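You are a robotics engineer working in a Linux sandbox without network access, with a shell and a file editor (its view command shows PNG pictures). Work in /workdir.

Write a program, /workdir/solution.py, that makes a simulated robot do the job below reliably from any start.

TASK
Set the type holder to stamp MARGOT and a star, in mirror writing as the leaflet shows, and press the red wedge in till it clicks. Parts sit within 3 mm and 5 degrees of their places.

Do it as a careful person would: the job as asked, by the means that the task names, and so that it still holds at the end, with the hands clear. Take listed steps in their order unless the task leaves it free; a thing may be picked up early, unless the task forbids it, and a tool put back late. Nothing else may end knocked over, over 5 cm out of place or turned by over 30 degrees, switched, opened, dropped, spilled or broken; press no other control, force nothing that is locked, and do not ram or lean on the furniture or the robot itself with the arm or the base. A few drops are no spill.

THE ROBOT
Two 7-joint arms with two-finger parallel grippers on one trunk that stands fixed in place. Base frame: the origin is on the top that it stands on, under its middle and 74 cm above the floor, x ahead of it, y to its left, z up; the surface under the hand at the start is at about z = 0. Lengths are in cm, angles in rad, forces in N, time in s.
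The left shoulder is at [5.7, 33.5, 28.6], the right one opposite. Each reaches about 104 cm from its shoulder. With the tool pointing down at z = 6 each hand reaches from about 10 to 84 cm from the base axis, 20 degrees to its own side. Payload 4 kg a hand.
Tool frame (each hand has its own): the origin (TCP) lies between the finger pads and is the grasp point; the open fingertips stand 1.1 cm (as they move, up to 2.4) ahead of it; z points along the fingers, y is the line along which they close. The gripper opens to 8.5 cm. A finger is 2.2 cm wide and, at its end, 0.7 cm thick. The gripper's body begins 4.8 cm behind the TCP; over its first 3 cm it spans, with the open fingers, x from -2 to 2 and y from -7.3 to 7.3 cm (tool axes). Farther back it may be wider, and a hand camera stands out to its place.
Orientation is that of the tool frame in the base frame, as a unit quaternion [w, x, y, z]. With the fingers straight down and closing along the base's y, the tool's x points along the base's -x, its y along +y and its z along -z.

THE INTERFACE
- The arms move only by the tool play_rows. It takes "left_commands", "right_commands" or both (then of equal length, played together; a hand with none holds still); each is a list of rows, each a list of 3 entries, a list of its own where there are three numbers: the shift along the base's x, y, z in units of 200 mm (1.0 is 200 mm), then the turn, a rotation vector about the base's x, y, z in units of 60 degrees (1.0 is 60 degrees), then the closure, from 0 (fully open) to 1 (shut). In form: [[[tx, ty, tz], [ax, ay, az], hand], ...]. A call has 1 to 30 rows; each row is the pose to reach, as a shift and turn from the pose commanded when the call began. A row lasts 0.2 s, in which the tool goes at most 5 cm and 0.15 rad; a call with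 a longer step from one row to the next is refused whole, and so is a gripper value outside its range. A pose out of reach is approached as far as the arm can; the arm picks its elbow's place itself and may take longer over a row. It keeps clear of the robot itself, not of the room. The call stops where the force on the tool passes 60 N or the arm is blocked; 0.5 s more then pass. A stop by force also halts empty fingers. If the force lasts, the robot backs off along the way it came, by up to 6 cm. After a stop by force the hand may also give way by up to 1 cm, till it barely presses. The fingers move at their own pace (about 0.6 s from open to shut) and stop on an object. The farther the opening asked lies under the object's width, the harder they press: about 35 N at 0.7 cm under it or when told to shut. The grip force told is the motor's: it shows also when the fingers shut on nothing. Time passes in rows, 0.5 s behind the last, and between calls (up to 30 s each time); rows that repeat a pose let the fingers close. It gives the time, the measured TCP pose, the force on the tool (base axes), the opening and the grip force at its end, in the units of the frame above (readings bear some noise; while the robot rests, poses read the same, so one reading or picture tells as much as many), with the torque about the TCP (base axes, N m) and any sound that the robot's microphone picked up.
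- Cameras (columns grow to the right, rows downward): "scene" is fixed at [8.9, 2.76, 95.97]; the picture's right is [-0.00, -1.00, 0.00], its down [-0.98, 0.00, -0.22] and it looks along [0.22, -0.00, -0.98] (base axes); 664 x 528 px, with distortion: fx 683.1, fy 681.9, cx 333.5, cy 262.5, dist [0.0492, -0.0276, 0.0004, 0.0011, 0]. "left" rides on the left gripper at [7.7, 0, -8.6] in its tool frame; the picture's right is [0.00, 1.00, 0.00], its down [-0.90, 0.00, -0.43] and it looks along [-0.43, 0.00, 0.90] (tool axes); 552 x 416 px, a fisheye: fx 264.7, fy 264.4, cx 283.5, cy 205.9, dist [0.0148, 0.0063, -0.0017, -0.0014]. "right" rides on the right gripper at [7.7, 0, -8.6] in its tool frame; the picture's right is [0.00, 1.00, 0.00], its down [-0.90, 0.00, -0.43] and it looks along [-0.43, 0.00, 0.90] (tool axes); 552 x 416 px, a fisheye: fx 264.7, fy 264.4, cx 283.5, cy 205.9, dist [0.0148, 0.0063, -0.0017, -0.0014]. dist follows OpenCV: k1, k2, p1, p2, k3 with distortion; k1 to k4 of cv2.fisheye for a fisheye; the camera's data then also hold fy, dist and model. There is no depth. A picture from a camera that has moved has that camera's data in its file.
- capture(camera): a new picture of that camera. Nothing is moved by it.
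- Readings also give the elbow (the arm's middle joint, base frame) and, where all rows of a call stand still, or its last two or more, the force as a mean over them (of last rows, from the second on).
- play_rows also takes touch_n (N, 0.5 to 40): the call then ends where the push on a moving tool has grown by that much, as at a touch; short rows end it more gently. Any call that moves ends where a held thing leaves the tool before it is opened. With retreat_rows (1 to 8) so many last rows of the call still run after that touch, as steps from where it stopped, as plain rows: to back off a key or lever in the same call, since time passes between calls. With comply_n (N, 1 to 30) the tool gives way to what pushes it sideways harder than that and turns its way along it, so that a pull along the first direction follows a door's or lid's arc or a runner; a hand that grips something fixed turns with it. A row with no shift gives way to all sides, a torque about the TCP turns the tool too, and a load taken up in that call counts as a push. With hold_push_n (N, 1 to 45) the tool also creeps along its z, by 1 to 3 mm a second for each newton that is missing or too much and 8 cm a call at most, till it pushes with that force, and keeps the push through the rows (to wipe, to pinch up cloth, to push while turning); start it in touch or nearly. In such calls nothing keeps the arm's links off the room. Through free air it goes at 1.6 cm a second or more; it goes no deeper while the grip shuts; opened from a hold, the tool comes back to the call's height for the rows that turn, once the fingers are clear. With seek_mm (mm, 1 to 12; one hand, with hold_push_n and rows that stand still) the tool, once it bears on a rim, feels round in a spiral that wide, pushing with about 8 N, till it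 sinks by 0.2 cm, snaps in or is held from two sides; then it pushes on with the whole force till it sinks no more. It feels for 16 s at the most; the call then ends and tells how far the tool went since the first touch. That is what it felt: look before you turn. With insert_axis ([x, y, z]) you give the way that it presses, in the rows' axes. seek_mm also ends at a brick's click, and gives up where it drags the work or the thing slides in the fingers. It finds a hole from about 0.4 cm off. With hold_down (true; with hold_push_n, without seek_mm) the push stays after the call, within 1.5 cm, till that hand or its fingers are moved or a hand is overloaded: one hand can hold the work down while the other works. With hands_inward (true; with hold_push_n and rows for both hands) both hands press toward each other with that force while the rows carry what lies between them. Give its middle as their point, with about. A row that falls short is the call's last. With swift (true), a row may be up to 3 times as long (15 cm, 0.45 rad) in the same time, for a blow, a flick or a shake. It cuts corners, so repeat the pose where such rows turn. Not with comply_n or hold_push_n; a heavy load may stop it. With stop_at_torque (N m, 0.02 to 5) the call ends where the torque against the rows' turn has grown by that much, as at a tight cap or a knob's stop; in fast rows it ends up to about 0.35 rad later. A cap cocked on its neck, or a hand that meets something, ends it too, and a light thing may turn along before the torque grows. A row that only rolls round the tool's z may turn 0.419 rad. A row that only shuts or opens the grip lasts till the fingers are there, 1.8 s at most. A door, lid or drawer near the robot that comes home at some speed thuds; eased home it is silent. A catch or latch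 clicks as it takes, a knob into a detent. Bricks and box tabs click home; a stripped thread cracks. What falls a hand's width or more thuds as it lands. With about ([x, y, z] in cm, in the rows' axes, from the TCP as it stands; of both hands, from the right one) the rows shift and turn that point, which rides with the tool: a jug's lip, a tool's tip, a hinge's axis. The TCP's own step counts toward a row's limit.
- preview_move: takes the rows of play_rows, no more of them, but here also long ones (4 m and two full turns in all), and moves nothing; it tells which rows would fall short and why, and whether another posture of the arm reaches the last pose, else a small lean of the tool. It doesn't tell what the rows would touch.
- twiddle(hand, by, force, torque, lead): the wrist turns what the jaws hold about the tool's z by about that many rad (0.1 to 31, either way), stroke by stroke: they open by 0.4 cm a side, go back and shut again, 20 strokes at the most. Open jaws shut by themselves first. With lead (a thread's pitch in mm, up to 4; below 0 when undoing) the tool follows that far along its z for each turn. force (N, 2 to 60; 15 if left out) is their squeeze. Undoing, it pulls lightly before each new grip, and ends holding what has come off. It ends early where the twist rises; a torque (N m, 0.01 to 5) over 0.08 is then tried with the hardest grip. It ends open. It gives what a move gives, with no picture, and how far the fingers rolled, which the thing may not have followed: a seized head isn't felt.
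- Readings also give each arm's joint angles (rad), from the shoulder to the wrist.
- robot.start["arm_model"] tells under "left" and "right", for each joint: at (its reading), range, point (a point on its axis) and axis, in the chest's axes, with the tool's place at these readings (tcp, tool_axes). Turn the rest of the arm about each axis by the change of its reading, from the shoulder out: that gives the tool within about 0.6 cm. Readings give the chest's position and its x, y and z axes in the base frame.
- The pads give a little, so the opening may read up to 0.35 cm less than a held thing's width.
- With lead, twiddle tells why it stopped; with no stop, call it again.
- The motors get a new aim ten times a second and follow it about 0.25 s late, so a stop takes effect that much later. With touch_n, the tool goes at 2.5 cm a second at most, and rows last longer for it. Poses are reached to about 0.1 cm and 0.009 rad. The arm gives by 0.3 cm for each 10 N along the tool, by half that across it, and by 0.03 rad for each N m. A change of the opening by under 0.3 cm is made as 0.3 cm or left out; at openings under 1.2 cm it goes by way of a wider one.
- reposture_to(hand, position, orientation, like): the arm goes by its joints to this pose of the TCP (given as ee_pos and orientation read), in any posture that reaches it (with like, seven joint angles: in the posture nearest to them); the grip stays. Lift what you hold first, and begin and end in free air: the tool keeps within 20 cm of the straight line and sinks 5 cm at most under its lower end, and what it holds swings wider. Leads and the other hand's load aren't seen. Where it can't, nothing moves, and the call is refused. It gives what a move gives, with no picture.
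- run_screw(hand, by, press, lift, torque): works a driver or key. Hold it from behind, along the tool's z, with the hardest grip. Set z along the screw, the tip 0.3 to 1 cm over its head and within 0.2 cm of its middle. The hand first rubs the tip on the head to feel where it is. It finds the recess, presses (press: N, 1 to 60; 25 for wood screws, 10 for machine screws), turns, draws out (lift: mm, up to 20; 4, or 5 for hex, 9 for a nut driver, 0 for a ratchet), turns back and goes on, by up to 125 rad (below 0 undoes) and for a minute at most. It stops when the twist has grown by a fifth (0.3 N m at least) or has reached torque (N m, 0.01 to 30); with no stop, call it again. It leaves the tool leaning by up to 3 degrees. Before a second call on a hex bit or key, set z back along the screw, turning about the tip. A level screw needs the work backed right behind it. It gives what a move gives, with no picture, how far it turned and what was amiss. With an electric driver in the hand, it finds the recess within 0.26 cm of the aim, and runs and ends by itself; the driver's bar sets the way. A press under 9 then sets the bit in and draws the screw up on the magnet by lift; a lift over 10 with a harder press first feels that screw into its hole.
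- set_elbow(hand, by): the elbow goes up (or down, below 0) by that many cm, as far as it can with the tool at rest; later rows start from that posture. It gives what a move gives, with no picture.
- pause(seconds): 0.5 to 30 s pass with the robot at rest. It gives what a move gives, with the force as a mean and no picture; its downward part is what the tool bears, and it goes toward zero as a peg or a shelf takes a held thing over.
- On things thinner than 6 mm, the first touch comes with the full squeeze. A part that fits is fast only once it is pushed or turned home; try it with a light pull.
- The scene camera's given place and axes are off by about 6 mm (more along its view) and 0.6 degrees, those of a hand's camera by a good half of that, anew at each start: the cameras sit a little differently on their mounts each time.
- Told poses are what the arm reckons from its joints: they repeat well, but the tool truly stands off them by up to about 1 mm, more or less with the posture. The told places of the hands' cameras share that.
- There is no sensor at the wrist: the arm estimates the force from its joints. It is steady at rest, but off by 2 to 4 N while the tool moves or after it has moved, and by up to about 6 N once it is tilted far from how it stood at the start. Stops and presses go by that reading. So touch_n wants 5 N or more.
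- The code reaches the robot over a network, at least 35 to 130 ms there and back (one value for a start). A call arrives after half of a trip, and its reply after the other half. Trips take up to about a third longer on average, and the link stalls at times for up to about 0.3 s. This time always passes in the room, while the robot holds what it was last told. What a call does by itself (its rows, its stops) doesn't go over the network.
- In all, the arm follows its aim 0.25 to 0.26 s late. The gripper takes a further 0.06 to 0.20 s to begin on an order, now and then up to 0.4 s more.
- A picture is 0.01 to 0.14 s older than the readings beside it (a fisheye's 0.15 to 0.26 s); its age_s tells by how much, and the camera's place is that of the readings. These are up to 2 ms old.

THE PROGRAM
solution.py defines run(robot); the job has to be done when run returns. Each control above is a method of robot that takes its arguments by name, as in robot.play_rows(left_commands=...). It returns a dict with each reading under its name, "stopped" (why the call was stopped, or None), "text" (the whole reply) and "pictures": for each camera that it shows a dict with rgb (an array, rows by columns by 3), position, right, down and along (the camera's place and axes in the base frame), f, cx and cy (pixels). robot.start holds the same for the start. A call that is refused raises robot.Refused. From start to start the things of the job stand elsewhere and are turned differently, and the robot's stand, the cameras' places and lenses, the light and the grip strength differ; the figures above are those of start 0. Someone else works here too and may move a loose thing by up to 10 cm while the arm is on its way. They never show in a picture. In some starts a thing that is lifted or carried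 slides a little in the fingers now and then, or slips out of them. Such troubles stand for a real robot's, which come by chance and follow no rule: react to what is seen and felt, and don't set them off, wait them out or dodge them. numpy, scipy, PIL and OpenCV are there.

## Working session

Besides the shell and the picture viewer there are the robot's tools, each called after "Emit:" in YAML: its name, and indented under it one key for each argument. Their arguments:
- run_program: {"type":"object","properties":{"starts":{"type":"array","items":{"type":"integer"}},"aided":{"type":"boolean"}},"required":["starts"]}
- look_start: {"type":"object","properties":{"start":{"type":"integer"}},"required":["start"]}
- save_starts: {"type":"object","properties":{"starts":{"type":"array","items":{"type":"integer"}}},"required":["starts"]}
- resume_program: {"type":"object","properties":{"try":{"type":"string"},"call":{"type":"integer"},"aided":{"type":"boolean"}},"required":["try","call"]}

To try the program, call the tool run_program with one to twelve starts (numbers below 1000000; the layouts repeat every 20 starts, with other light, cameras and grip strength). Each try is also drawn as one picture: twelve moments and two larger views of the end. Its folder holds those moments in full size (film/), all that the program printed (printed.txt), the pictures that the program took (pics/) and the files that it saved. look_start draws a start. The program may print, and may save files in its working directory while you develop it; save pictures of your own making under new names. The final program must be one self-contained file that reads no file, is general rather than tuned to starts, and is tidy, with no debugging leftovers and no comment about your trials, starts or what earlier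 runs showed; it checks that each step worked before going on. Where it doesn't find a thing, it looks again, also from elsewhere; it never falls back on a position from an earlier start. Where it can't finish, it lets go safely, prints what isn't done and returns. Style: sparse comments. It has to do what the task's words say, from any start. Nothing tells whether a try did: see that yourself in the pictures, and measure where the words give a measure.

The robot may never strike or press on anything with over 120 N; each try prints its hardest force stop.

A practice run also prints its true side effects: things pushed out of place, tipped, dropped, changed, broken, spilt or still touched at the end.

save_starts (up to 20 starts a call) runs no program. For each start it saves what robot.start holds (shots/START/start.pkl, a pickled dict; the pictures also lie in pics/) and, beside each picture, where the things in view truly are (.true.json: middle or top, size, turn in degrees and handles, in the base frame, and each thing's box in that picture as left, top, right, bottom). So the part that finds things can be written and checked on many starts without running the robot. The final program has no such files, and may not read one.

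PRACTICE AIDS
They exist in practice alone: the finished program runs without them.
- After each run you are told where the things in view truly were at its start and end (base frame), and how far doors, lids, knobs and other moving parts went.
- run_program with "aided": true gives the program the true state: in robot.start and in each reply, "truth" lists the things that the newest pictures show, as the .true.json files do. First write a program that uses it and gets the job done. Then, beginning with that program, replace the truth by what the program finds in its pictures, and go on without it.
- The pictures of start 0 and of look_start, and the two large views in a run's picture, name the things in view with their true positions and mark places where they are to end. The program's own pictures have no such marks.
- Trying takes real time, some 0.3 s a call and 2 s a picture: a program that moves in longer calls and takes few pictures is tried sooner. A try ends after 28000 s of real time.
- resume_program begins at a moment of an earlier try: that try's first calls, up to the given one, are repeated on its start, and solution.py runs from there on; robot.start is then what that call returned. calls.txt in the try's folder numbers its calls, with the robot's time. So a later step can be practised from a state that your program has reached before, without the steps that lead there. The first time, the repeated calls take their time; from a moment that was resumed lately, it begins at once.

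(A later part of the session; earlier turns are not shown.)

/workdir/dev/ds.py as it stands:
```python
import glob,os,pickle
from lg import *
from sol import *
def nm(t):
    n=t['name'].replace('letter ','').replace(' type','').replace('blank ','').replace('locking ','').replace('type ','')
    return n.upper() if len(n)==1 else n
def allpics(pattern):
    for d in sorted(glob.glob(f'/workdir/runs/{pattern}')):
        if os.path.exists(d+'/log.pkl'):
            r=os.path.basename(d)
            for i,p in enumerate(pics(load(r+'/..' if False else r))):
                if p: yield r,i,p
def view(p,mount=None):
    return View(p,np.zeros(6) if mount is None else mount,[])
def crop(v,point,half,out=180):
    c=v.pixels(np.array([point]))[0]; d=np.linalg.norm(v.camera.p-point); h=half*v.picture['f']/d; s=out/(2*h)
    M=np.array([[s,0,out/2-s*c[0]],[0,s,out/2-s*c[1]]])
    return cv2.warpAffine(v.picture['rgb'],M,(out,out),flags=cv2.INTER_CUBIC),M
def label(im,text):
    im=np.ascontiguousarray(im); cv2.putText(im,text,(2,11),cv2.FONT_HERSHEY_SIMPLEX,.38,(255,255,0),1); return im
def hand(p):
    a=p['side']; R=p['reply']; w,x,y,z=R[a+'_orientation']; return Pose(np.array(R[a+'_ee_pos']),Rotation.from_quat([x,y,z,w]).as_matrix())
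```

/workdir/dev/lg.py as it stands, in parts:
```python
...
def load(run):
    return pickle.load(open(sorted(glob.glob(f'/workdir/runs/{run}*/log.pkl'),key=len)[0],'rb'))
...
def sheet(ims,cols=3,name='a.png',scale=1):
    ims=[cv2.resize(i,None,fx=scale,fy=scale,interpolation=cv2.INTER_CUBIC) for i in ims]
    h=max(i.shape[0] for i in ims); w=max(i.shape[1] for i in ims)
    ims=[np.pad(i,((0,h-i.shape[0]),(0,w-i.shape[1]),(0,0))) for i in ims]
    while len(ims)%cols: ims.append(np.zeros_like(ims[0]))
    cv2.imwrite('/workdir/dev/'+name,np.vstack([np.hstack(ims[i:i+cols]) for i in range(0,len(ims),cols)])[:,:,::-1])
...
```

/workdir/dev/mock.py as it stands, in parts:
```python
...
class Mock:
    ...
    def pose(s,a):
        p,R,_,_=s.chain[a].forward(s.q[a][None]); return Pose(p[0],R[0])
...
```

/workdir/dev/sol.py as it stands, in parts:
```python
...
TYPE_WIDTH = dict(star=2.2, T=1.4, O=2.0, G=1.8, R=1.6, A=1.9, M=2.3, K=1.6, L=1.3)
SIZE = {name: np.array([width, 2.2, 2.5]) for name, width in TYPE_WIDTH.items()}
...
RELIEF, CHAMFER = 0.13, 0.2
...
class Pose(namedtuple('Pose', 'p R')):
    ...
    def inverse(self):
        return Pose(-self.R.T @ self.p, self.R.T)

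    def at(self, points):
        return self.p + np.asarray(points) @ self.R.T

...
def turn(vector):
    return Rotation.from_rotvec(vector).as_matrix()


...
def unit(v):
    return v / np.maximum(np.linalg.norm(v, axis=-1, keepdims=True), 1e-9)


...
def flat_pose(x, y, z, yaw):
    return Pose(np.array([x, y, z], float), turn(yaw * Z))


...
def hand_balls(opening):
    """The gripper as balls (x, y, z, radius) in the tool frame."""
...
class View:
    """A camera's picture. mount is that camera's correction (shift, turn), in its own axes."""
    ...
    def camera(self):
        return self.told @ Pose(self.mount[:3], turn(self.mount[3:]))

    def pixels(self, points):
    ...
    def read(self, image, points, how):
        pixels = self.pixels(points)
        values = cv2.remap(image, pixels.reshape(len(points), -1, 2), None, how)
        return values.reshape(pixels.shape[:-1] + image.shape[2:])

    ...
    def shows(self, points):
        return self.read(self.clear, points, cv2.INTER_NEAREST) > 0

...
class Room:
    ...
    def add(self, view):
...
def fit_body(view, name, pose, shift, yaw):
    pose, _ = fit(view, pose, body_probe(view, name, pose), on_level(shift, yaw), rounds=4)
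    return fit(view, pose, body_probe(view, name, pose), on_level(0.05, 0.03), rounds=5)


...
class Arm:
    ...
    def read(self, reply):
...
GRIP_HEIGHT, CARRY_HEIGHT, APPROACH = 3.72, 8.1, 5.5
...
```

View /workdir/dev/a.png

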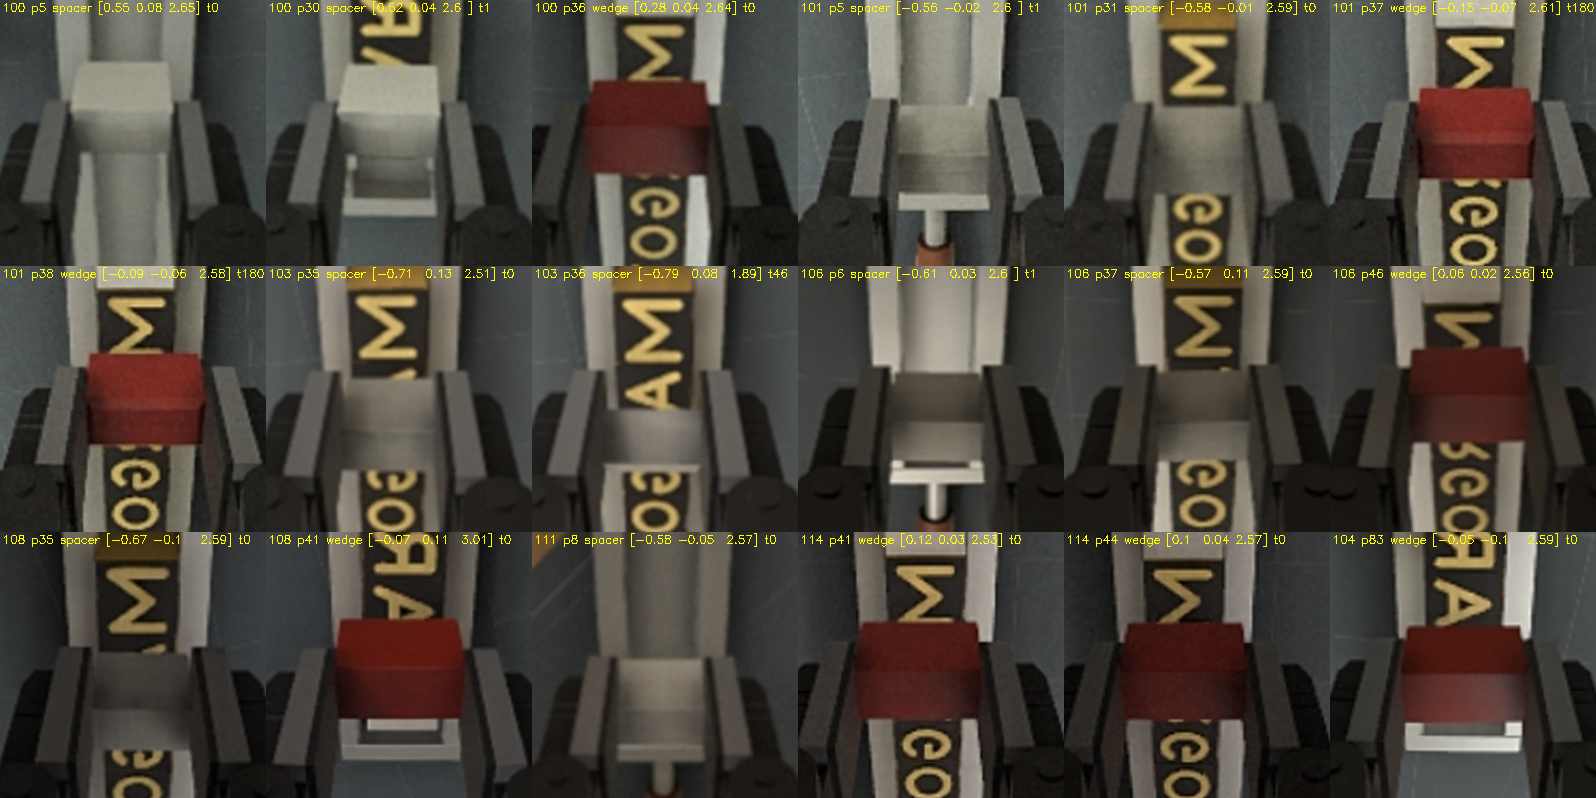

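```bash
cd /workdir/dev; cat > t15.py <<'EOF'
from ds import *
ims=[]; last=None
for r,i,p in allpics('01[34]_*'):
    R=p['reply']; H=hand(p); v=view(p)
    for t in R.get('truth') or []:
        n=nm(t)
        if n not in SIZE: continue
        c=np.array(t['centre']); L=H.inverse().at(c)
        if c[2]>4 and np.linalg.norm(L)<4.5:
            exp=GRIP_HEIGHT-SIZE[n][2]/2; ah=0 if n=='wedge' else 1.25-SIZE[n][0]/2
            if abs(L[2]-exp)>.15 or abs(abs(L[0])-ah)>.2 or t['tilt']>2: print(r,i,n,'held',L.round(2),'plan',round(ah,2),round(exp,2),'tilt',t['tilt'])
        if n in TYPE_WIDTH and t['tilt']>20 and v.shows(c[None,None])[0,0]:
            d=np.linalg.norm(v.camera.p-c)
            if d<42: ims.append(label(crop(v,c,3,200)[0],f'{r[-3:]} p{i} {n} d{d:.0f} t{t["tilt"]} y{t["yaw"]} z{c[2]}'))
print(len(ims))
sheet(ims[:40],8)
EOF
python3 t15.py; grep -B3 -A12 "slipped\|left the tool" ../runs/014_start102/printed.txt | cut -c1-200 | head -40;  grep -B3 -A8 "slipped\|left the tool" ../runs/014_start111/printed.txt | cut -c1-200 | head -24
```

```text
013_start0 32 M held [2.15 0.   3.43] plan 0.1 2.47 tilt 2
013_start0 33 M held [2.21 0.01 3.35] plan 0.1 2.47 tilt 1
013_start0 42 wedge held [ 0.21 -0.03  2.58] plan 0 2.62 tilt 1
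013_start0 49 wedge held [ 0.23 -0.    2.56] plan 0 2.62 tilt 1
013_start0 106 wedge held [ 0.1  -0.03  2.47] plan 0 2.62 tilt 0
013_start2 18 G held [-0.2  -0.03  2.7 ] plan 0.35 2.47 tilt 0
013_start2 56 wedge held [ 0.16 -0.04  2.63] plan 0 2.62 tilt 5
013_start2 57 wedge held [0.13 0.05 2.6 ] plan 0 2.62 tilt 5
013_start2 58 wedge held [ 0.2  -0.02  2.6 ] plan 0 2.62 tilt 5
013_start2 62 wedge held [0.24 0.03 2.54] plan 0 2.62 tilt 1
013_start2 63 wedge held [ 0.22 -0.03  2.48] plan 0 2.62 tilt 0
013_start2 64 wedge held [0.23 0.01 2.52] plan 0 2.62 tilt 0
013_start2 65 wedge held [0.2  0.02 2.6 ] plan 0 2.62 tilt 0
013_start2 66 wedge held [ 0.21 -0.01  2.51] plan 0 2.62 tilt 0
013_start2 79 wedge held [ 0.03 -0.01  2.79] plan 0 2.62 tilt 2
013_start2 80 wedge held [0.13 0.01 2.74] plan 0 2.62 tilt 4
013_start2 81 wedge held [ 0.09 -0.01  2.77] plan 0 2.62 tilt 4
013_start2 82 wedge held [0.08 0.04 2.77] plan 0 2.62 tilt 4
013_start2 85 wedge held [0.04 0.03 2.82] plan 0 2.62 tilt 0
013_start2 87 wedge held [ 0.1  -0.02  2.85] plan 0 2.62 tilt 0
013_start2 90 wedge held [ 0.12 -0.01  2.8 ] plan 0 2.62 tilt 1
014_start100 36 wedge held [0.28 0.04 2.64] plan 0 2.62 tilt 0
014_start101 37 wedge held [-0.15 -0.07  2.61] plan 0 2.62 tilt 180
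014_start101 38 wedge held [-0.09 -0.06  2.58] plan 0 2.62 tilt 180
014_start103 36 spacer held [-0.79  0.08  1.89] plan 0.65 2.62 tilt 46
014_start104 13 star held [-0.05  0.06  2.81] plan 0.15 2.47 tilt 0
014_start108 5 spacer held [ 0.75 -0.03  2.81] plan 0.65 2.62 tilt 1
014_start108 31 M held [ 0.03 -0.08  2.97] plan 0.1 2.47 tilt 0
014_start108 41 wedge held [-0.07  0.11  3.01] plan 0 2.62 tilt 0
89
  102s [48-48] p10 choose T@[26.81 -9.16  1.25]/-95 r0.99 2 -> (left [26.76 -9.71  3.72] [0.55 0.   2.47] None)  
  105s [49-50] p11 inspect left T@[26.81 -9.1   1.25]/-94 r0.99 -> .  truth T d[-0.09  0.1  -0.05] yaw -95.0 tilt 0 
  111s [50-54] p11 grab left T@[26.81 -9.1   1.25]/-94 r0.99 [26.77 -9.65  3.72] -> None  
      [55] play_rows left stop=stopped in row 1 (left hand): the held thing left the tool; the commanded pose is now the measured one heard=None at [27.21, -8.82, 8.19] F [0.2, -1.4, -4.0] open 1.4 
T: the part has slipped
  112s [55-56] p11 free_hand -> None  
  114s [56-58] p12 look_from [27.21 -8.82  8.19] 27 -> .  
  118s [58-60] p13 look_from [11 26] 34 -> .  
  130s [60-62] p13 park left -> None  
  132s [60-64] p14 look_from [ 11 -28] 34 -> .  
      [65] reposture_to right stop=None heard=None at [49.73, -28.03, 25.37] F [0.1, 0.4, 1.6] open 3.35 
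  138s [64-67] p15 look_from [ 42 -28] 34 -> .  
  138s [67-67] p15 look_from [ 11 -46] 34 -> None  
      [68] reposture_to right stop=None heard=None at [18.68, -9.95, 25.38] F [1.3, -0.2, 0.4] open 3.35 
  155s [67-70] p16 look_from [ 11 -10] 34 -> .  
  158s [70-72] p17 look_from [11 10] 34 -> .  
      [73] reposture_to right stop=None heard=None at [33.71, -27.96, 25.39] F [2.3, -0.4, -0.1] open 3.35 
  266s [157-158] p30 in_place left 5 -> True  holder err [0.15 0.07] -0.4 G(7.8, -0.07, 2.1)0/0 R(9.5, -0.07, 2.1)0/0 
  266s [158-158] p30 choose A@[ 38.44 -11.34   1.25]/102 r1.00 6 -> (left [ 38.38 -11.05   3.72] [0.3  0.   2.47] None)  
  269s [159-160] p31 inspect left A@[ 38.43 -11.25   1.25]/102 r1.00 -> .  truth A d[-0.07  0.05 -0.05] yaw 102.0 tilt 0 
  275s [160-164] p31 grab left A@[ 38.43 -11.25   1.25]/102 r1.00 [ 38.37 -10.95   3.72] !! the part has slipped
A: the part has slipped
      [165] play_rows left stop=stopped in row 1 (left hand): the held thing left the tool; the commanded pose is now the measured one heard=None at [38.36, -10.88, 8.12] F [1.0, 1.5, 0.2] open 1.36 
  275s [164-165] p31 free_hand !! stopped in row 1 (left hand): the held thing left the tool; the commanded pose is now the measured one
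Not done: A, M, spacer, wedge (stopped in row 1 (left hand): the held thing left the tool; the commanded pose is now the measured one).
      [167] reposture_to left stop=None heard=None at [27.01, 36.99, 43.94] F [0.7, -0.1, 0.2] open 3.36 
  291s [165-168] p31 park left -> None  
clock 291 calls 168 pics 31 real 567
```

View /workdir/dev/a.png

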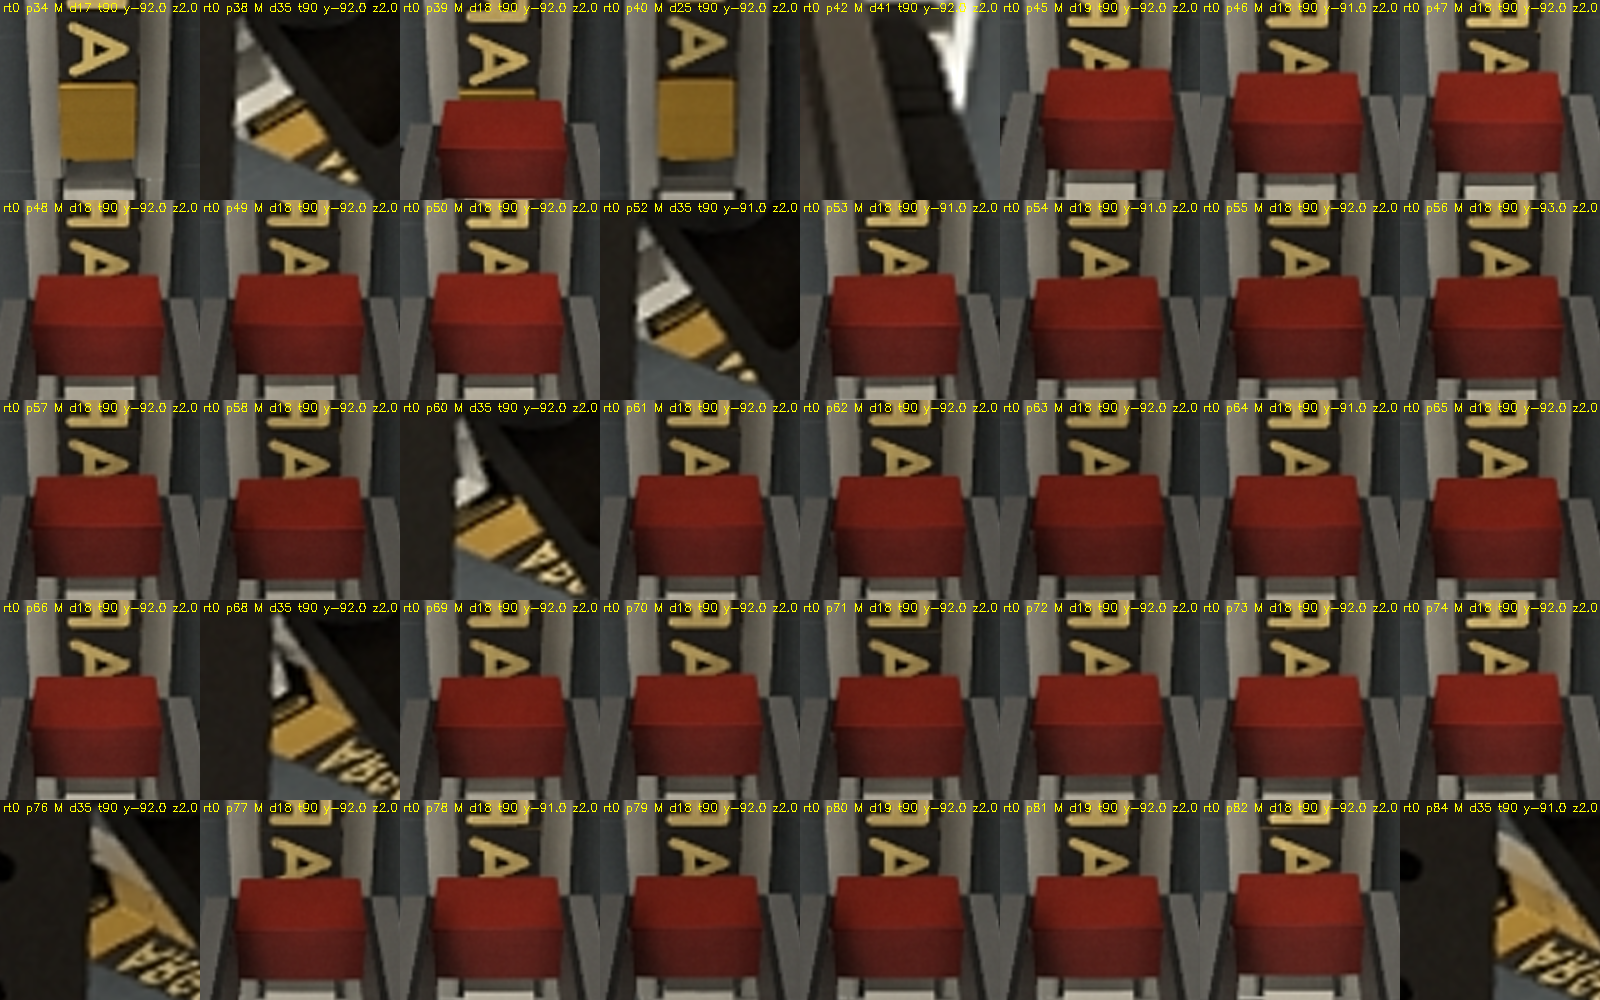

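```bash
cd /workdir/dev; sed -i "s/allpics('01\[34\]_\*')/allpics('014_start102*')/; s/crop(v,c,3,200)/crop(v,c,4,260)/; s/ims\[:40\],8/ims[:18],6/" t15.py; python3 t15.py; python3 - <<'EOF'
from ds import *
for r,n0 in (('014_start102',50),('014_start111',160)):
    L=load(r)
    for i in range(n0,n0+8):
        name,k,rep=L[i]
        if isinstance(rep,dict):
            print(i,name,len(k.get('left_commands',[])),rep.get('clock'),rep.get('left_ee_pos'),rep.get('left_opening'),rep.get('left_finger_force'),rep.get('heard'),(rep.get('stopped') or '')[:50],[(t['centre'],t['tilt'],t['yaw']) for t in rep.get('truth',[]) if nm(t)=='TA'[r[-1]=='1']])
EOF
```

```text
22
50 capture 0 None None None None None  [([26.9, -9.2, 1.3], 0, -95.0)]
51 play_rows 2 106.7 [26.79, -9.58, 5.9] 3.4 0.0 None  [([26.9, -9.2, 1.3], 0, -95.0)]
52 play_rows 5 108.2 [26.78, -9.52, 3.7] 3.4 0.0 None  [([26.9, -9.2, 1.3], 0, -95.0)]
53 play_rows 1 109.7 [26.73, -9.6, 3.73] 2.2 36.2 None  [([26.8, -9.1, 1.3], 0, -94.0)]
54 play_rows 3 110.9 [26.73, -9.57, 8.18] 2.0 1.6 None  [([27.7, -8.3, 2.1], 49, -106.0)]
55 play_rows 6 111.6 [27.21, -8.82, 8.19] 1.4 0.1 None stopped in row 1 (left hand): the held thing left  [([29.4, -6.6, 0.7], 90, -3.0)]
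56 play_rows 1 112.3 [27.22, -8.82, 8.19] 1.4 0.0 None  [([29.4, -6.6, 0.7], 90, -3.0)]
57 play_rows 5 114.0 [27.71, -1.13, 18.39] 3.4 0.1 None  [([29.4, -6.6, 0.7], 90, -3.0)]
160 capture 0 None None None None None  [([38.5, -11.3, 1.3], 0, 102.0)]
161 play_rows 2 270.8 [38.37, -10.92, 5.9] 3.4 0.1 None  [([38.5, -11.3, 1.3], 0, 102.0)]
162 play_rows 5 272.3 [38.37, -10.89, 3.67] 3.4 0.0 None  [([38.5, -11.3, 1.3], 0, 102.0)]
163 play_rows 1 273.9 [38.35, -10.87, 3.76] 2.2 43.4 None  [([38.4, -11.3, 1.3], 0, 102.0)]
164 play_rows 3 275.1 [38.33, -10.88, 8.18] 1.27 2.0 None  [([41.2, -10.3, 1.5], 73, 78.0)]
165 play_rows 1 275.4 [38.36, -10.88, 8.12] 1.36 0.0 None stopped in row 1 (left hand): the held thing left  [([42.0, -10.3, 1.1], 90, 77.0)]
166 play_rows 4 277.1 [38.32, -10.89, 15.0] 3.36 0.1 None  [([42.0, -10.3, 1.1], 90, 77.0)]
167 reposture_to 0 290.4 [27.01, 36.99, 43.94] 3.36 0.0 None  [([42.0, -10.3, 1.1], 90, 77.0)]
```

View /workdir/dev/a.png

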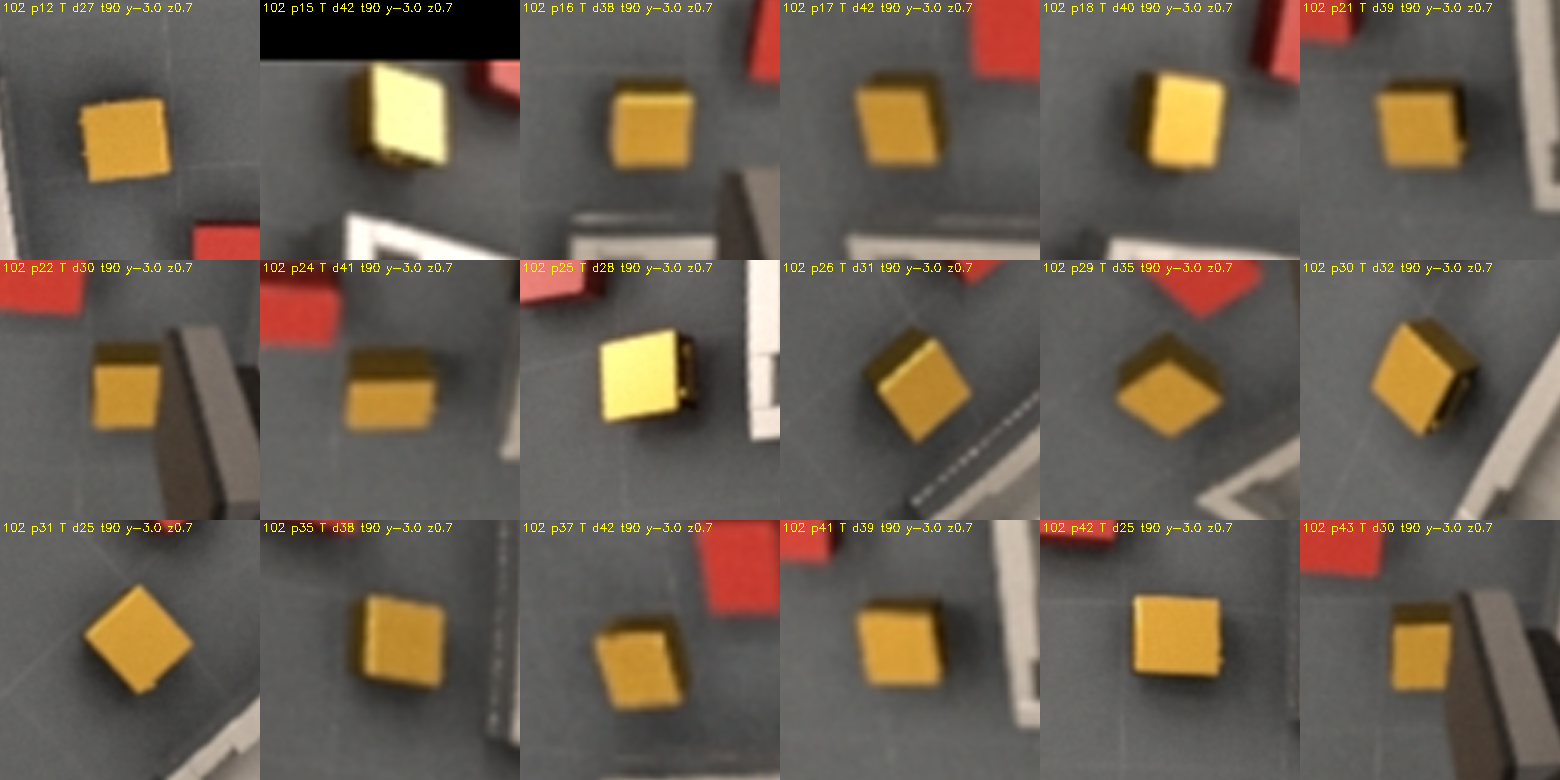

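```bash
cd /workdir/dev; cat > solid.py <<'EOF'
from ds import *

def faces_of(name):
    x, y, z = SIZE[name] / 2
    rings = [(x, y, -z), (x, y, z - RELIEF * (name in TYPE_WIDTH))]
    if name == 'wedge':
        rings = [(x - CHAMFER, y - CHAMFER, -z), (x, y, CHAMFER - z), (x, y, z)]
    rings = np.array(rings)[:, None] * [(1, 1, 1), (-1, 1, 1), (-1, -1, 1), (1, -1, 1)]
    sides = [(low[i - 1], low[i], high[i], high[i - 1]) for low, high in zip(rings, rings[1:]) for i in range(4)]
    return np.array([rings[0, ::-1], rings[-1], *sides])

REDNESS=np.array([[1,-1.4,.4],[.1,.1,.1]]).T
class Likeness:
    def __init__(self, view, name, pose):
        self.view, self.faces = view, faces_of(name)
        corners = view.pixels(pose.at(self.faces)).reshape(-1, 2)
        low = np.clip(corners.min(0) - 7, 0, np.array(view.clear.shape[::-1]) - 2).astype(int)
        high = np.maximum(corners.max(0) + 8, low + 2).astype(int)
        window = np.s_[low[1]:high[1], low[0]:high[0]]
        image = view.rgb[window] @ (REDNESS if name == 'wedge' else np.eye(3))
        body = cv2.fillConvexPoly(np.zeros(image.shape[:2], np.uint8), cv2.convexHull(np.int32(corners.round() - low)), 1)
        away = ndimage.distance_transform_edt(1 - body)
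        weight = (away > 2.5)[..., None] * np.ones(image.shape)
        blurred = [sum(cv2.GaussianBlur(part, (0, 0), size) / size ** 4 for size in (1.5, 4, 12)) for part in (image * weight, weight)]
        used = (away < 4.5) & (view.clear[window] > 0)
        self.behind = (blurred[0] / (blurred[1] + 1e-12))[used]
        self.image, self.pixels = image[used], np.float32(np.argwhere(used)[:, ::-1] + low)

    def cover(self, pose, blur):
        quads = self.view.pixels(pose.at(self.faces))
        edges = np.roll(quads, -1, 1) - quads
        inward = unit(edges[..., ::-1] * [1, -1]) / blur
        sides = np.tanh(0.85 * (inward @ self.pixels.T - np.sum(inward * quads, -1, keepdims=True))) / 2
        return np.maximum(sides[:, :2] + sides[:, 2:], 0).prod(1)

    def misfit(self, pose, blur):
        cover = self.cover(pose, blur)
        cover = np.vstack([cover, cover.sum(0)])
        rest = self.image - (1 - cover[-1:].T) * self.behind
        return (rest - cover.T @ np.linalg.solve(cover @ cover.T + 0.5 * np.eye(len(cover)), cover @ rest)).ravel()

def fit_solid(view, name, pose, spread, axes=np.eye(3), passes=2, scale=None):
    free = np.diag([*spread, 0.3])[np.flatnonzero([*spread, 1])]
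    def moved(x):
        move = x @ free
        return Pose(start.p + axes @ move[:3], turn(axes @ move[3:6]) @ start.R), 1.1 * np.exp(move[6])
    x, start = np.zeros(len(free)), pose
    for _ in range(passes):
        L = Likeness(view, name, moved(x)[0])
        for _ in range(5):
            r = L.misfit(*moved(x))
            J = np.array([L.misfit(*moved(x + 0.03 * e)) - r for e in np.eye(len(x))]) / 0.03
            prior = 20 * np.mean(r * r) + 1e-6
            x = x - np.clip(np.linalg.solve(J @ J.T + prior * np.eye(len(x)), J @ r + prior * x), -1, 1)
    r = L.misfit(*moved(x))
    return moved(x)[0], 1 - r @ r / (np.sum((L.image - L.behind) ** 2) + 1e-6), moved(x)[1], L

def true_pose(t):
    n=nm(t); c=np.array(t['centre'],float); y=np.radians(t['yaw'])
    if t['tilt']>170: return Pose(c,turn(y*Z)@turn(np.pi*Y))
    if t['tilt']>80: return Pose(c,turn(y*Z)@turn(-np.pi/2*Y))
    return flat_pose(*c,y)
EOF
cat > t16.py <<'EOF'
from solid import *
import time
rows=[]; t0=time.time(); seen=set()
for r,i,p in allpics('014_*'):
    for t in p['reply'].get('truth') or []:
        if nm(t)=='wedge' and t['centre'][2]<1.2:
            P=true_pose(t); a=p['side']; H=hand(p)
            v=View(p,np.zeros(6),np.c_[H.at(hand_balls(p['reply'][a+'_opening'])[:,:3]),hand_balls(3)[:,3]])
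            d=np.linalg.norm(v.camera.p-P.p); key=(r,tuple(v.camera.p.round(0)),tuple(P.p))
            if d>24 or not v.shows(P.at(faces_of('wedge'))).all() or key in seen: continue
            seen.add(key)
            P,_=fit_body(v,'wedge',P,.2,.05)
            f=[fit_solid(v,'wedge',Q,[.2,.2,.1,0,0,.08]) for Q in (P,Pose(P.p,P.R@turn(np.pi*Y)))]
            e=P.inverse().at(v.camera.p); e=unit(e)
            rows.append((np.log((1-f[1][1])/(1-f[0][1])),r[-3:],i,round(d),t['tilt'],round(f[0][1],3),round(f[0][2],2),e.round(1),(f[0][0].p-t['centre']).round(2)))
print(len(rows),time.time()-t0)
rows.sort(key=lambda r:r[0])
for x in rows: print(f'{x[0]:.2f}',*x[1:])
EOF
python3 t16.py
```

```text
73 11.54177451133728
-0.53 102 11 23 90 0.996 1.52 [ 0.7 -0.   0.7] [-0.01  0.2   0.41]
-0.51 114 38 19 90 0.996 1.42 [0.6 0.  0.8] [ 0.29 -0.09  0.07]
-0.49 103 47 19 90 0.987 1.59 [0.6 0.  0.8] [0.36 0.24 0.02]
-0.36 109 40 19 90 0.992 1.39 [ 0.6 -0.   0.8] [-0.06 -0.48  0.04]
-0.34 109 34 19 90 0.994 1.37 [ 0.6 -0.   0.8] [-0.13 -0.46 -0.  ]
-0.29 108 38 19 90 0.995 1.44 [ 0.6 -0.   0.8] [0.16 0.49 0.49]
-0.19 106 43 19 90 0.997 1.51 [0.6 0.  0.8] [ 0.26  0.21 -0.24]
-0.11 104 72 19 90 0.996 1.36 [ 0.6 -0.   0.8] [-0.2   0.09  0.  ]
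-0.05 103 48 17 90 0.997 1.62 [ 0.7 -0.7  0.1] [-0.18  0.42  0.09]
0.03 114 37 16 90 0.993 1.33 [ 0.7 -0.7  0. ] [0.31 0.36 0.28]
0.05 114 35 16 90 0.993 1.34 [ 0.7 -0.7 -0. ] [0.26 0.35 0.26]
0.10 106 40 16 90 0.997 1.51 [0.7 0.7 0. ] [ 0.01 -0.06 -0.17]
0.11 114 15 20 90 0.997 1.4 [ 0.8 -0.2  0.5] [ 0.32 -0.08  0.2 ]
0.11 104 70 18 90 0.996 1.5 [ 0.8  0.6 -0. ] [-0.23  0.2  -0.07]
0.16 104 73 16 0 0.995 1.31 [ 0.  -0.7  0.7] [0.15 0.02 0.15]
0.18 109 25 21 90 0.997 1.41 [0.8 0.4 0.4] [-0.11 -0.43  0.03]
0.19 102 9 19 90 0.996 1.44 [ 0.9 -0.5  0.1] [0.21 0.11 0.59]
0.20 108 11 21 90 0.998 1.5 [ 0.9 -0.1  0.5] [0.39 0.35 0.05]
0.22 100 33 19 90 0.998 1.5 [0.6 0.  0.8] [-0.03 -0.14 -0.18]
0.23 100 32 17 90 0.998 1.54 [ 0.7  0.7 -0. ] [-0.11  0.4  -0.13]
0.23 109 31 17 90 0.996 1.51 [0.7 0.7 0. ] [-0.37  0.05  0.05]
0.26 104 81 16 0 0.996 1.34 [ 0.  -0.7  0.7] [ 0.08 -0.06  0.15]
0.27 109 39 17 90 0.996 1.49 [0.7 0.7 0. ] [-0.34  0.03  0.1 ]
0.27 114 7 17 90 0.997 1.24 [1.  0.  0.2] [0.25 0.32 0.2 ]
0.30 106 26 21 90 0.999 1.54 [0.8 0.1 0.6] [-0.07  0.02 -0.03]
0.33 114 13 20 90 0.997 1.4 [ 0.9 -0.3  0.4] [ 0.33 -0.15  0.27]
0.35 114 36 18 90 0.997 1.39 [ 0.9 -0.4  0. ] [0.2  0.35 0.32]
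0.39 101 36 18 180 0.994 1.16 [-0.4  0.  -0.9] [ 0.1  -0.21 -0.27]
0.41 101 33 16 90 0.996 1.64 [ 0.7 -0.7  0. ] [-0.07 -0.03 -0.26]
0.46 106 42 16 90 0.997 1.55 [ 0.7 -0.7 -0. ] [-0.07  0.1  -0.14]
0.46 106 44 16 0 0.998 1.46 [-0.  -0.7  0.7] [ 0.19  0.2  -0.2 ]
0.47 114 10 19 90 0.998 1.37 [ 0.9 -0.3  0.3] [ 0.33 -0.13  0.25]
0.51 103 19 19 90 0.998 1.49 [ 0.9  0.4 -0.2] [-0.06 -0.13 -0.44]
0.51 114 18 21 90 0.997 1.3 [ 0.8  0.4 -0.4] [-0.16 -0.28  0.15]
0.53 104 71 17 90 0.998 1.41 [ 0.7  0.7 -0. ] [-0.03  0.29  0.05]
0.53 114 34 19 90 0.998 1.3 [ 0.9 -0.3  0.2] [-0.3   0.24  0.22]
0.54 101 34 19 90 0.996 1.47 [ 0.6  0.  -0.8] [ 0.22 -0.31 -0.36]
0.54 103 49 16 90 0.996 1.65 [ 0.7 -0.7  0. ] [-0.11  0.4   0.1 ]
0.55 101 35 17 180 0.994 1.45 [ 0.   0.7 -0.7] [-0.03 -0.36 -0.42]
0.55 103 45 18 90 0.998 1.5 [ 1.  -0.1 -0. ] [-0.2  -0.13  0.21]
0.56 106 41 18 90 0.999 1.45 [0.9 0.4 0. ] [ 0.09  0.06 -0.13]
0.57 103 46 17 90 0.996 1.63 [ 0.7 -0.7  0. ] [-0.11  0.45  0.11]
0.58 114 9 20 90 0.998 1.37 [ 0.8 -0.3  0.5] [ 0.32 -0.11  0.25]
0.58 103 38 16 90 0.999 1.48 [ 1.  -0.1 -0. ] [-0.21 -0.19  0.28]
0.61 108 34 23 90 0.992 1.34 [0.7 0.7 0. ] [-0.38 -0.15  0.72]
0.64 114 39 16 0 0.998 1.33 [0.  0.7 0.7] [ 0.29 -0.07  0.18]
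0.65 104 38 16 90 0.998 1.4 [ 1.   0.1 -0. ] [-0.26 -0.19  0.24]
0.68 109 28 22 90 0.998 1.34 [ 0.8  0.1 -0.6] [ 0.29 -0.13  0.15]
0.70 114 8 17 90 0.998 1.31 [ 1.  -0.1 -0.1] [0.1  0.37 0.33]
0.71 111 28 23 90 0.997 1.35 [ 0.7  0.1 -0.7] [0.5  0.37 0.01]
0.72 114 31 18 90 0.998 1.3 [ 0.9 -0.3  0.1] [-0.3   0.22  0.27]
0.72 100 34 16 0 0.999 1.49 [0.  0.7 0.7] [-0.08 -0.07 -0.18]
0.75 102 10 20 90 0.998 1.39 [ 0.9 -0.4 -0.1] [0.17 0.16 0.54]
0.78 109 33 16 90 0.996 1.5 [ 0.7 -0.7 -0. ] [ 0.48 -0.24  0.08]
0.79 114 27 18 90 0.998 1.36 [ 0.9 -0.3 -0. ] [-0.26  0.18  0.33]
0.79 103 41 16 90 0.998 1.52 [ 1.  -0.1 -0. ] [-0.18 -0.14  0.31]
0.82 103 9 20 90 0.999 1.44 [ 0.9 -0.3 -0.3] [-0.33 -0.01  0.17]
0.88 103 42 19 90 0.998 1.43 [ 0.9 -0.  -0.3] [ 0.19 -0.14  0.24]
0.89 108 39 17 0 0.999 1.35 [0.  0.7 0.7] [-0.53  0.44  0.72]
0.93 108 40 18 0 0.999 1.36 [0.4 0.  0.9] [0.13 0.29 0.83]
0.98 106 45 18 0 0.999 1.47 [0.4 0.  0.9] [-0.03  0.07 -0.15]
0.99 103 8 19 90 0.999 1.43 [ 0.9 -0.3 -0.2] [-0.07 -0.31  0.22]
1.01 109 32 18 90 0.998 1.41 [ 0.9 -0.4 -0. ] [ 0.43 -0.14  0.27]
1.02 100 35 18 0 0.999 1.53 [-0.4  0.   0.9] [ 0.24 -0.14 -0.08]
1.02 104 82 18 0 0.999 1.42 [0.4 0.  0.9] [0.02 0.31 0.15]
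1.03 114 40 18 0 0.999 1.33 [ 0.4 -0.   0.9] [-0.16 -0.21  0.25]
1.05 106 5 17 90 0.999 1.46 [ 1.   0.  -0.1] [ 0.07  0.01 -0.09]
1.09 108 37 20 90 0.999 1.38 [ 1.  -0.2  0. ] [-0.27  0.05  0.92]
1.12 114 24 18 90 0.999 1.33 [ 0.9 -0.3 -0.1] [-0.31 -0.57 -0.26]
1.17 114 4 20 90 0.998 1.3 [ 0.8 -0.4 -0.4] [0.1  0.42 0.24]
1.22 114 25 18 90 0.999 1.33 [ 0.9 -0.3 -0.1] [-0.34 -0.62 -0.29]
1.38 104 74 18 0 0.999 1.36 [-0.4  0.   0.9] [-0.2  -0.06  0.16]
1.43 114 5 19 90 0.999 1.34 [ 0.9 -0.3 -0.4] [-0.29  0.26  0.3 ]
```

```bash
cd /workdir/dev; cat > t17.py <<'EOF'
from solid import *
import solid
D=[]; seen=set()
for r,i,p in allpics('014_*'):
    for t in p['reply'].get('truth') or []:
        if nm(t)=='wedge' and t['centre'][2]<1.2:
            P=true_pose(t); a=p['side']; H=hand(p)
            v=View(p,np.zeros(6),np.c_[H.at(hand_balls(p['reply'][a+'_opening'])[:,:3]),hand_balls(3)[:,3]])
            d=np.linalg.norm(v.camera.p-P.p); key=(r,tuple(v.camera.p.round(0)),tuple(P.p))
            if d>20.5 or not v.shows(P.at(faces_of('wedge'))).all() or key in seen: continue
            seen.add(key)
            P,_=fit_body(v,'wedge',P,.2,.05); P=fit_solid(v,'wedge',P,[.2,.2,.1,0,0,.08])[0]
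            D.append((r,i,v,P,t))
pickle.dump(D,open('/tmp/wedges.pkl','wb'))
def faces(g):
    x,y,z,ix,iy,h=g
    rings=np.array([(x-ix,y-iy,-z),(x,y,h-z),(x,y,z)])[:, None] * [(1, 1, 1), (-1, 1, 1), (-1, -1, 1), (1, -1, 1)]
    sides = [(low[i - 1], low[i], high[i], high[i - 1]) for low, high in zip(rings, rings[1:]) for i in range(4)]
    return np.array([rings[0, ::-1], rings[-1], *sides])
def cost(g):
    solid.faces_of=lambda n:faces(g)
    return np.mean([np.log(1-fit_solid(v,'wedge',P,[.2,.2,.3,0,0,.08],passes=1)[1]) for r,i,v,P,t in D])
g=np.array([.7,1.4,1.1,.2,.2,.2]); c=cost(g); print(len(D),c)
for step in (.06,.04,.02):
    for k in (5,3,4,2,0):
        for s in (1,-1):
            while True:
                h=g.copy(); h[k]+=s*step*(.5 if k<3 else 1); c2=cost(h)
                if c2<c: g,c=h,c2
                else: break
    print(g,c,flush=True)
EOF
OMP_NUM_THREADS=1 timeout 560 python3 t17.py
```

```text
65 -6.043062220100632
[0.7  1.4  1.13 0.08 0.14 0.2 ] -6.217107848975345
[0.7  1.4  1.13 0.16 0.14 0.28] -6.316461684283813
[0.69 1.4  1.13 0.18 0.14 0.26] -6.3257185765496295
```

```bash
cd /workdir/dev; python3 - <<'EOF'
s=open('solid.py').read()
s=s.replace("rings = [(x - CHAMFER, y - CHAMFER, -z), (x, y, CHAMFER - z), (x, y, z)]","rings = [(x - .16, y - .15, -z), (x, y, .26 - z), (x, y, z+.055)]")
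open('solid.py','w').write(s)
EOF
cat > t18.py <<'EOF'
from solid import *
D=pickle.load(open('/tmp/wedges.pkl','rb')); rows=[]
for r,i,v,P,t in D:
    f=[fit_solid(v,'wedge',Q,[.2,.2,.3,0,0,.08],passes=1) for Q in (P,Pose(P.p,P.R@turn(np.pi*Y)))]
    e=unit(P.inverse().at(v.camera.p))
    rows.append((np.log((1-f[1][1])/(1-f[0][1])),r[-3:],i,t['tilt'],round(f[0][1],3),round(f[0][2],2),e.round(1),f))
rows.sort(key=lambda r:r[0])
for x in rows[:22]: print(f'{x[0]:.2f}',*x[1:-1])
print(np.round([x[0] for x in rows[22:]],1))
ims=[]
for x in rows[:16]:
    L=x[-1][0][3]; px=(L.pixels-L.pixels.min(0)).astype(int)
    def im(vals,k,o):
        a=np.full((80,80),o,np.float32); ok=(px<80).all(1); a[px[ok,1],px[ok,0]]=vals[ok]*k+o
        return cv2.resize(np.uint8(np.clip(a,0,255)),None,fx=2.2,fy=2.2,interpolation=cv2.INTER_NEAREST)[...,None].repeat(3,2)
    ims+=[label(im(L.image[:,0],1.6,30),f'{x[1]} p{x[2]} {x[0]:.2f}')]+[im(f[3].misfit(f[0],f[2]).reshape(len(px),-1)[:,0],8,128) for f in x[-1]]
sheet(ims,9)
EOF
OMP_NUM_THREADS=1 python3 t18.py
```

```text
-0.19 114 38 90 0.996 1.43 [0.6 0.  0.8]
-0.08 103 47 90 0.987 1.59 [0.6 0.  0.8]
-0.05 108 38 90 0.995 1.43 [ 0.6 -0.   0.8]
-0.05 109 40 90 0.992 1.4 [ 0.6 -0.   0.8]
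0.02 104 72 90 0.996 1.36 [ 0.6 -0.   0.8]
0.08 109 34 90 0.994 1.38 [ 0.6 -0.   0.8]
0.19 106 43 90 0.997 1.51 [0.6 0.  0.8]
0.21 114 37 90 0.995 1.26 [ 0.7 -0.7  0. ]
0.24 114 35 90 0.995 1.26 [ 0.7 -0.7  0. ]
0.36 103 48 90 0.998 1.56 [ 0.7 -0.7  0.1]
0.39 104 70 90 0.998 1.44 [ 0.8  0.6 -0. ]
0.41 109 31 90 0.998 1.46 [0.7 0.7 0. ]
0.47 101 33 90 0.997 1.57 [ 0.7 -0.7  0. ]
0.49 101 35 180 0.995 1.57 [ 0.   0.7 -0.7]
0.50 109 39 90 0.997 1.42 [0.7 0.7 0. ]
0.53 101 36 180 0.995 1.16 [-0.4  0.  -0.9]
0.55 100 33 90 0.998 1.48 [0.6 0.  0.8]
0.55 102 9 90 0.998 1.39 [ 0.9 -0.5  0.1]
0.56 104 73 0 0.995 1.31 [ 0.  -0.7  0.7]
0.63 103 45 90 0.999 1.48 [ 1.  -0.1 -0. ]
0.64 106 42 90 0.998 1.51 [ 0.7 -0.7 -0. ]
0.66 114 7 90 0.998 1.25 [1.  0.  0.2]
[0.7 0.7 0.7 0.7 0.7 0.7 0.7 0.7 0.8 0.8 0.8 0.8 0.8 0.9 0.9 0.9 0.9 1.
 1.  1.  1.  1.1 1.1 1.1 1.1 1.2 1.2 1.2 1.2 1.2 1.2 1.3 1.3 1.3 1.3 1.4
 1.4 1.5 1.5 1.5 1.5 1.6 1.6]Traceback (most recent call last):
  File "/workdir/dev/t18.py", line 16, in <module>
    ims+=[label(im(L.image[:,0],1.6,30),f'{x[1]} p{x[2]} {x[0]:.2f}')]+[im(f[3].misfit(f[0],f[2]).reshape(len(px),-1)[:,0],8,128) for f in x[-1]]
                                                                           ~~~~~~~~~~~~~~~~~~~~~~~~~~~~~~^^^^^^^^^^^^
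ValueError: cannot reshape array of size 4172 into shape (2167,newaxis)
```

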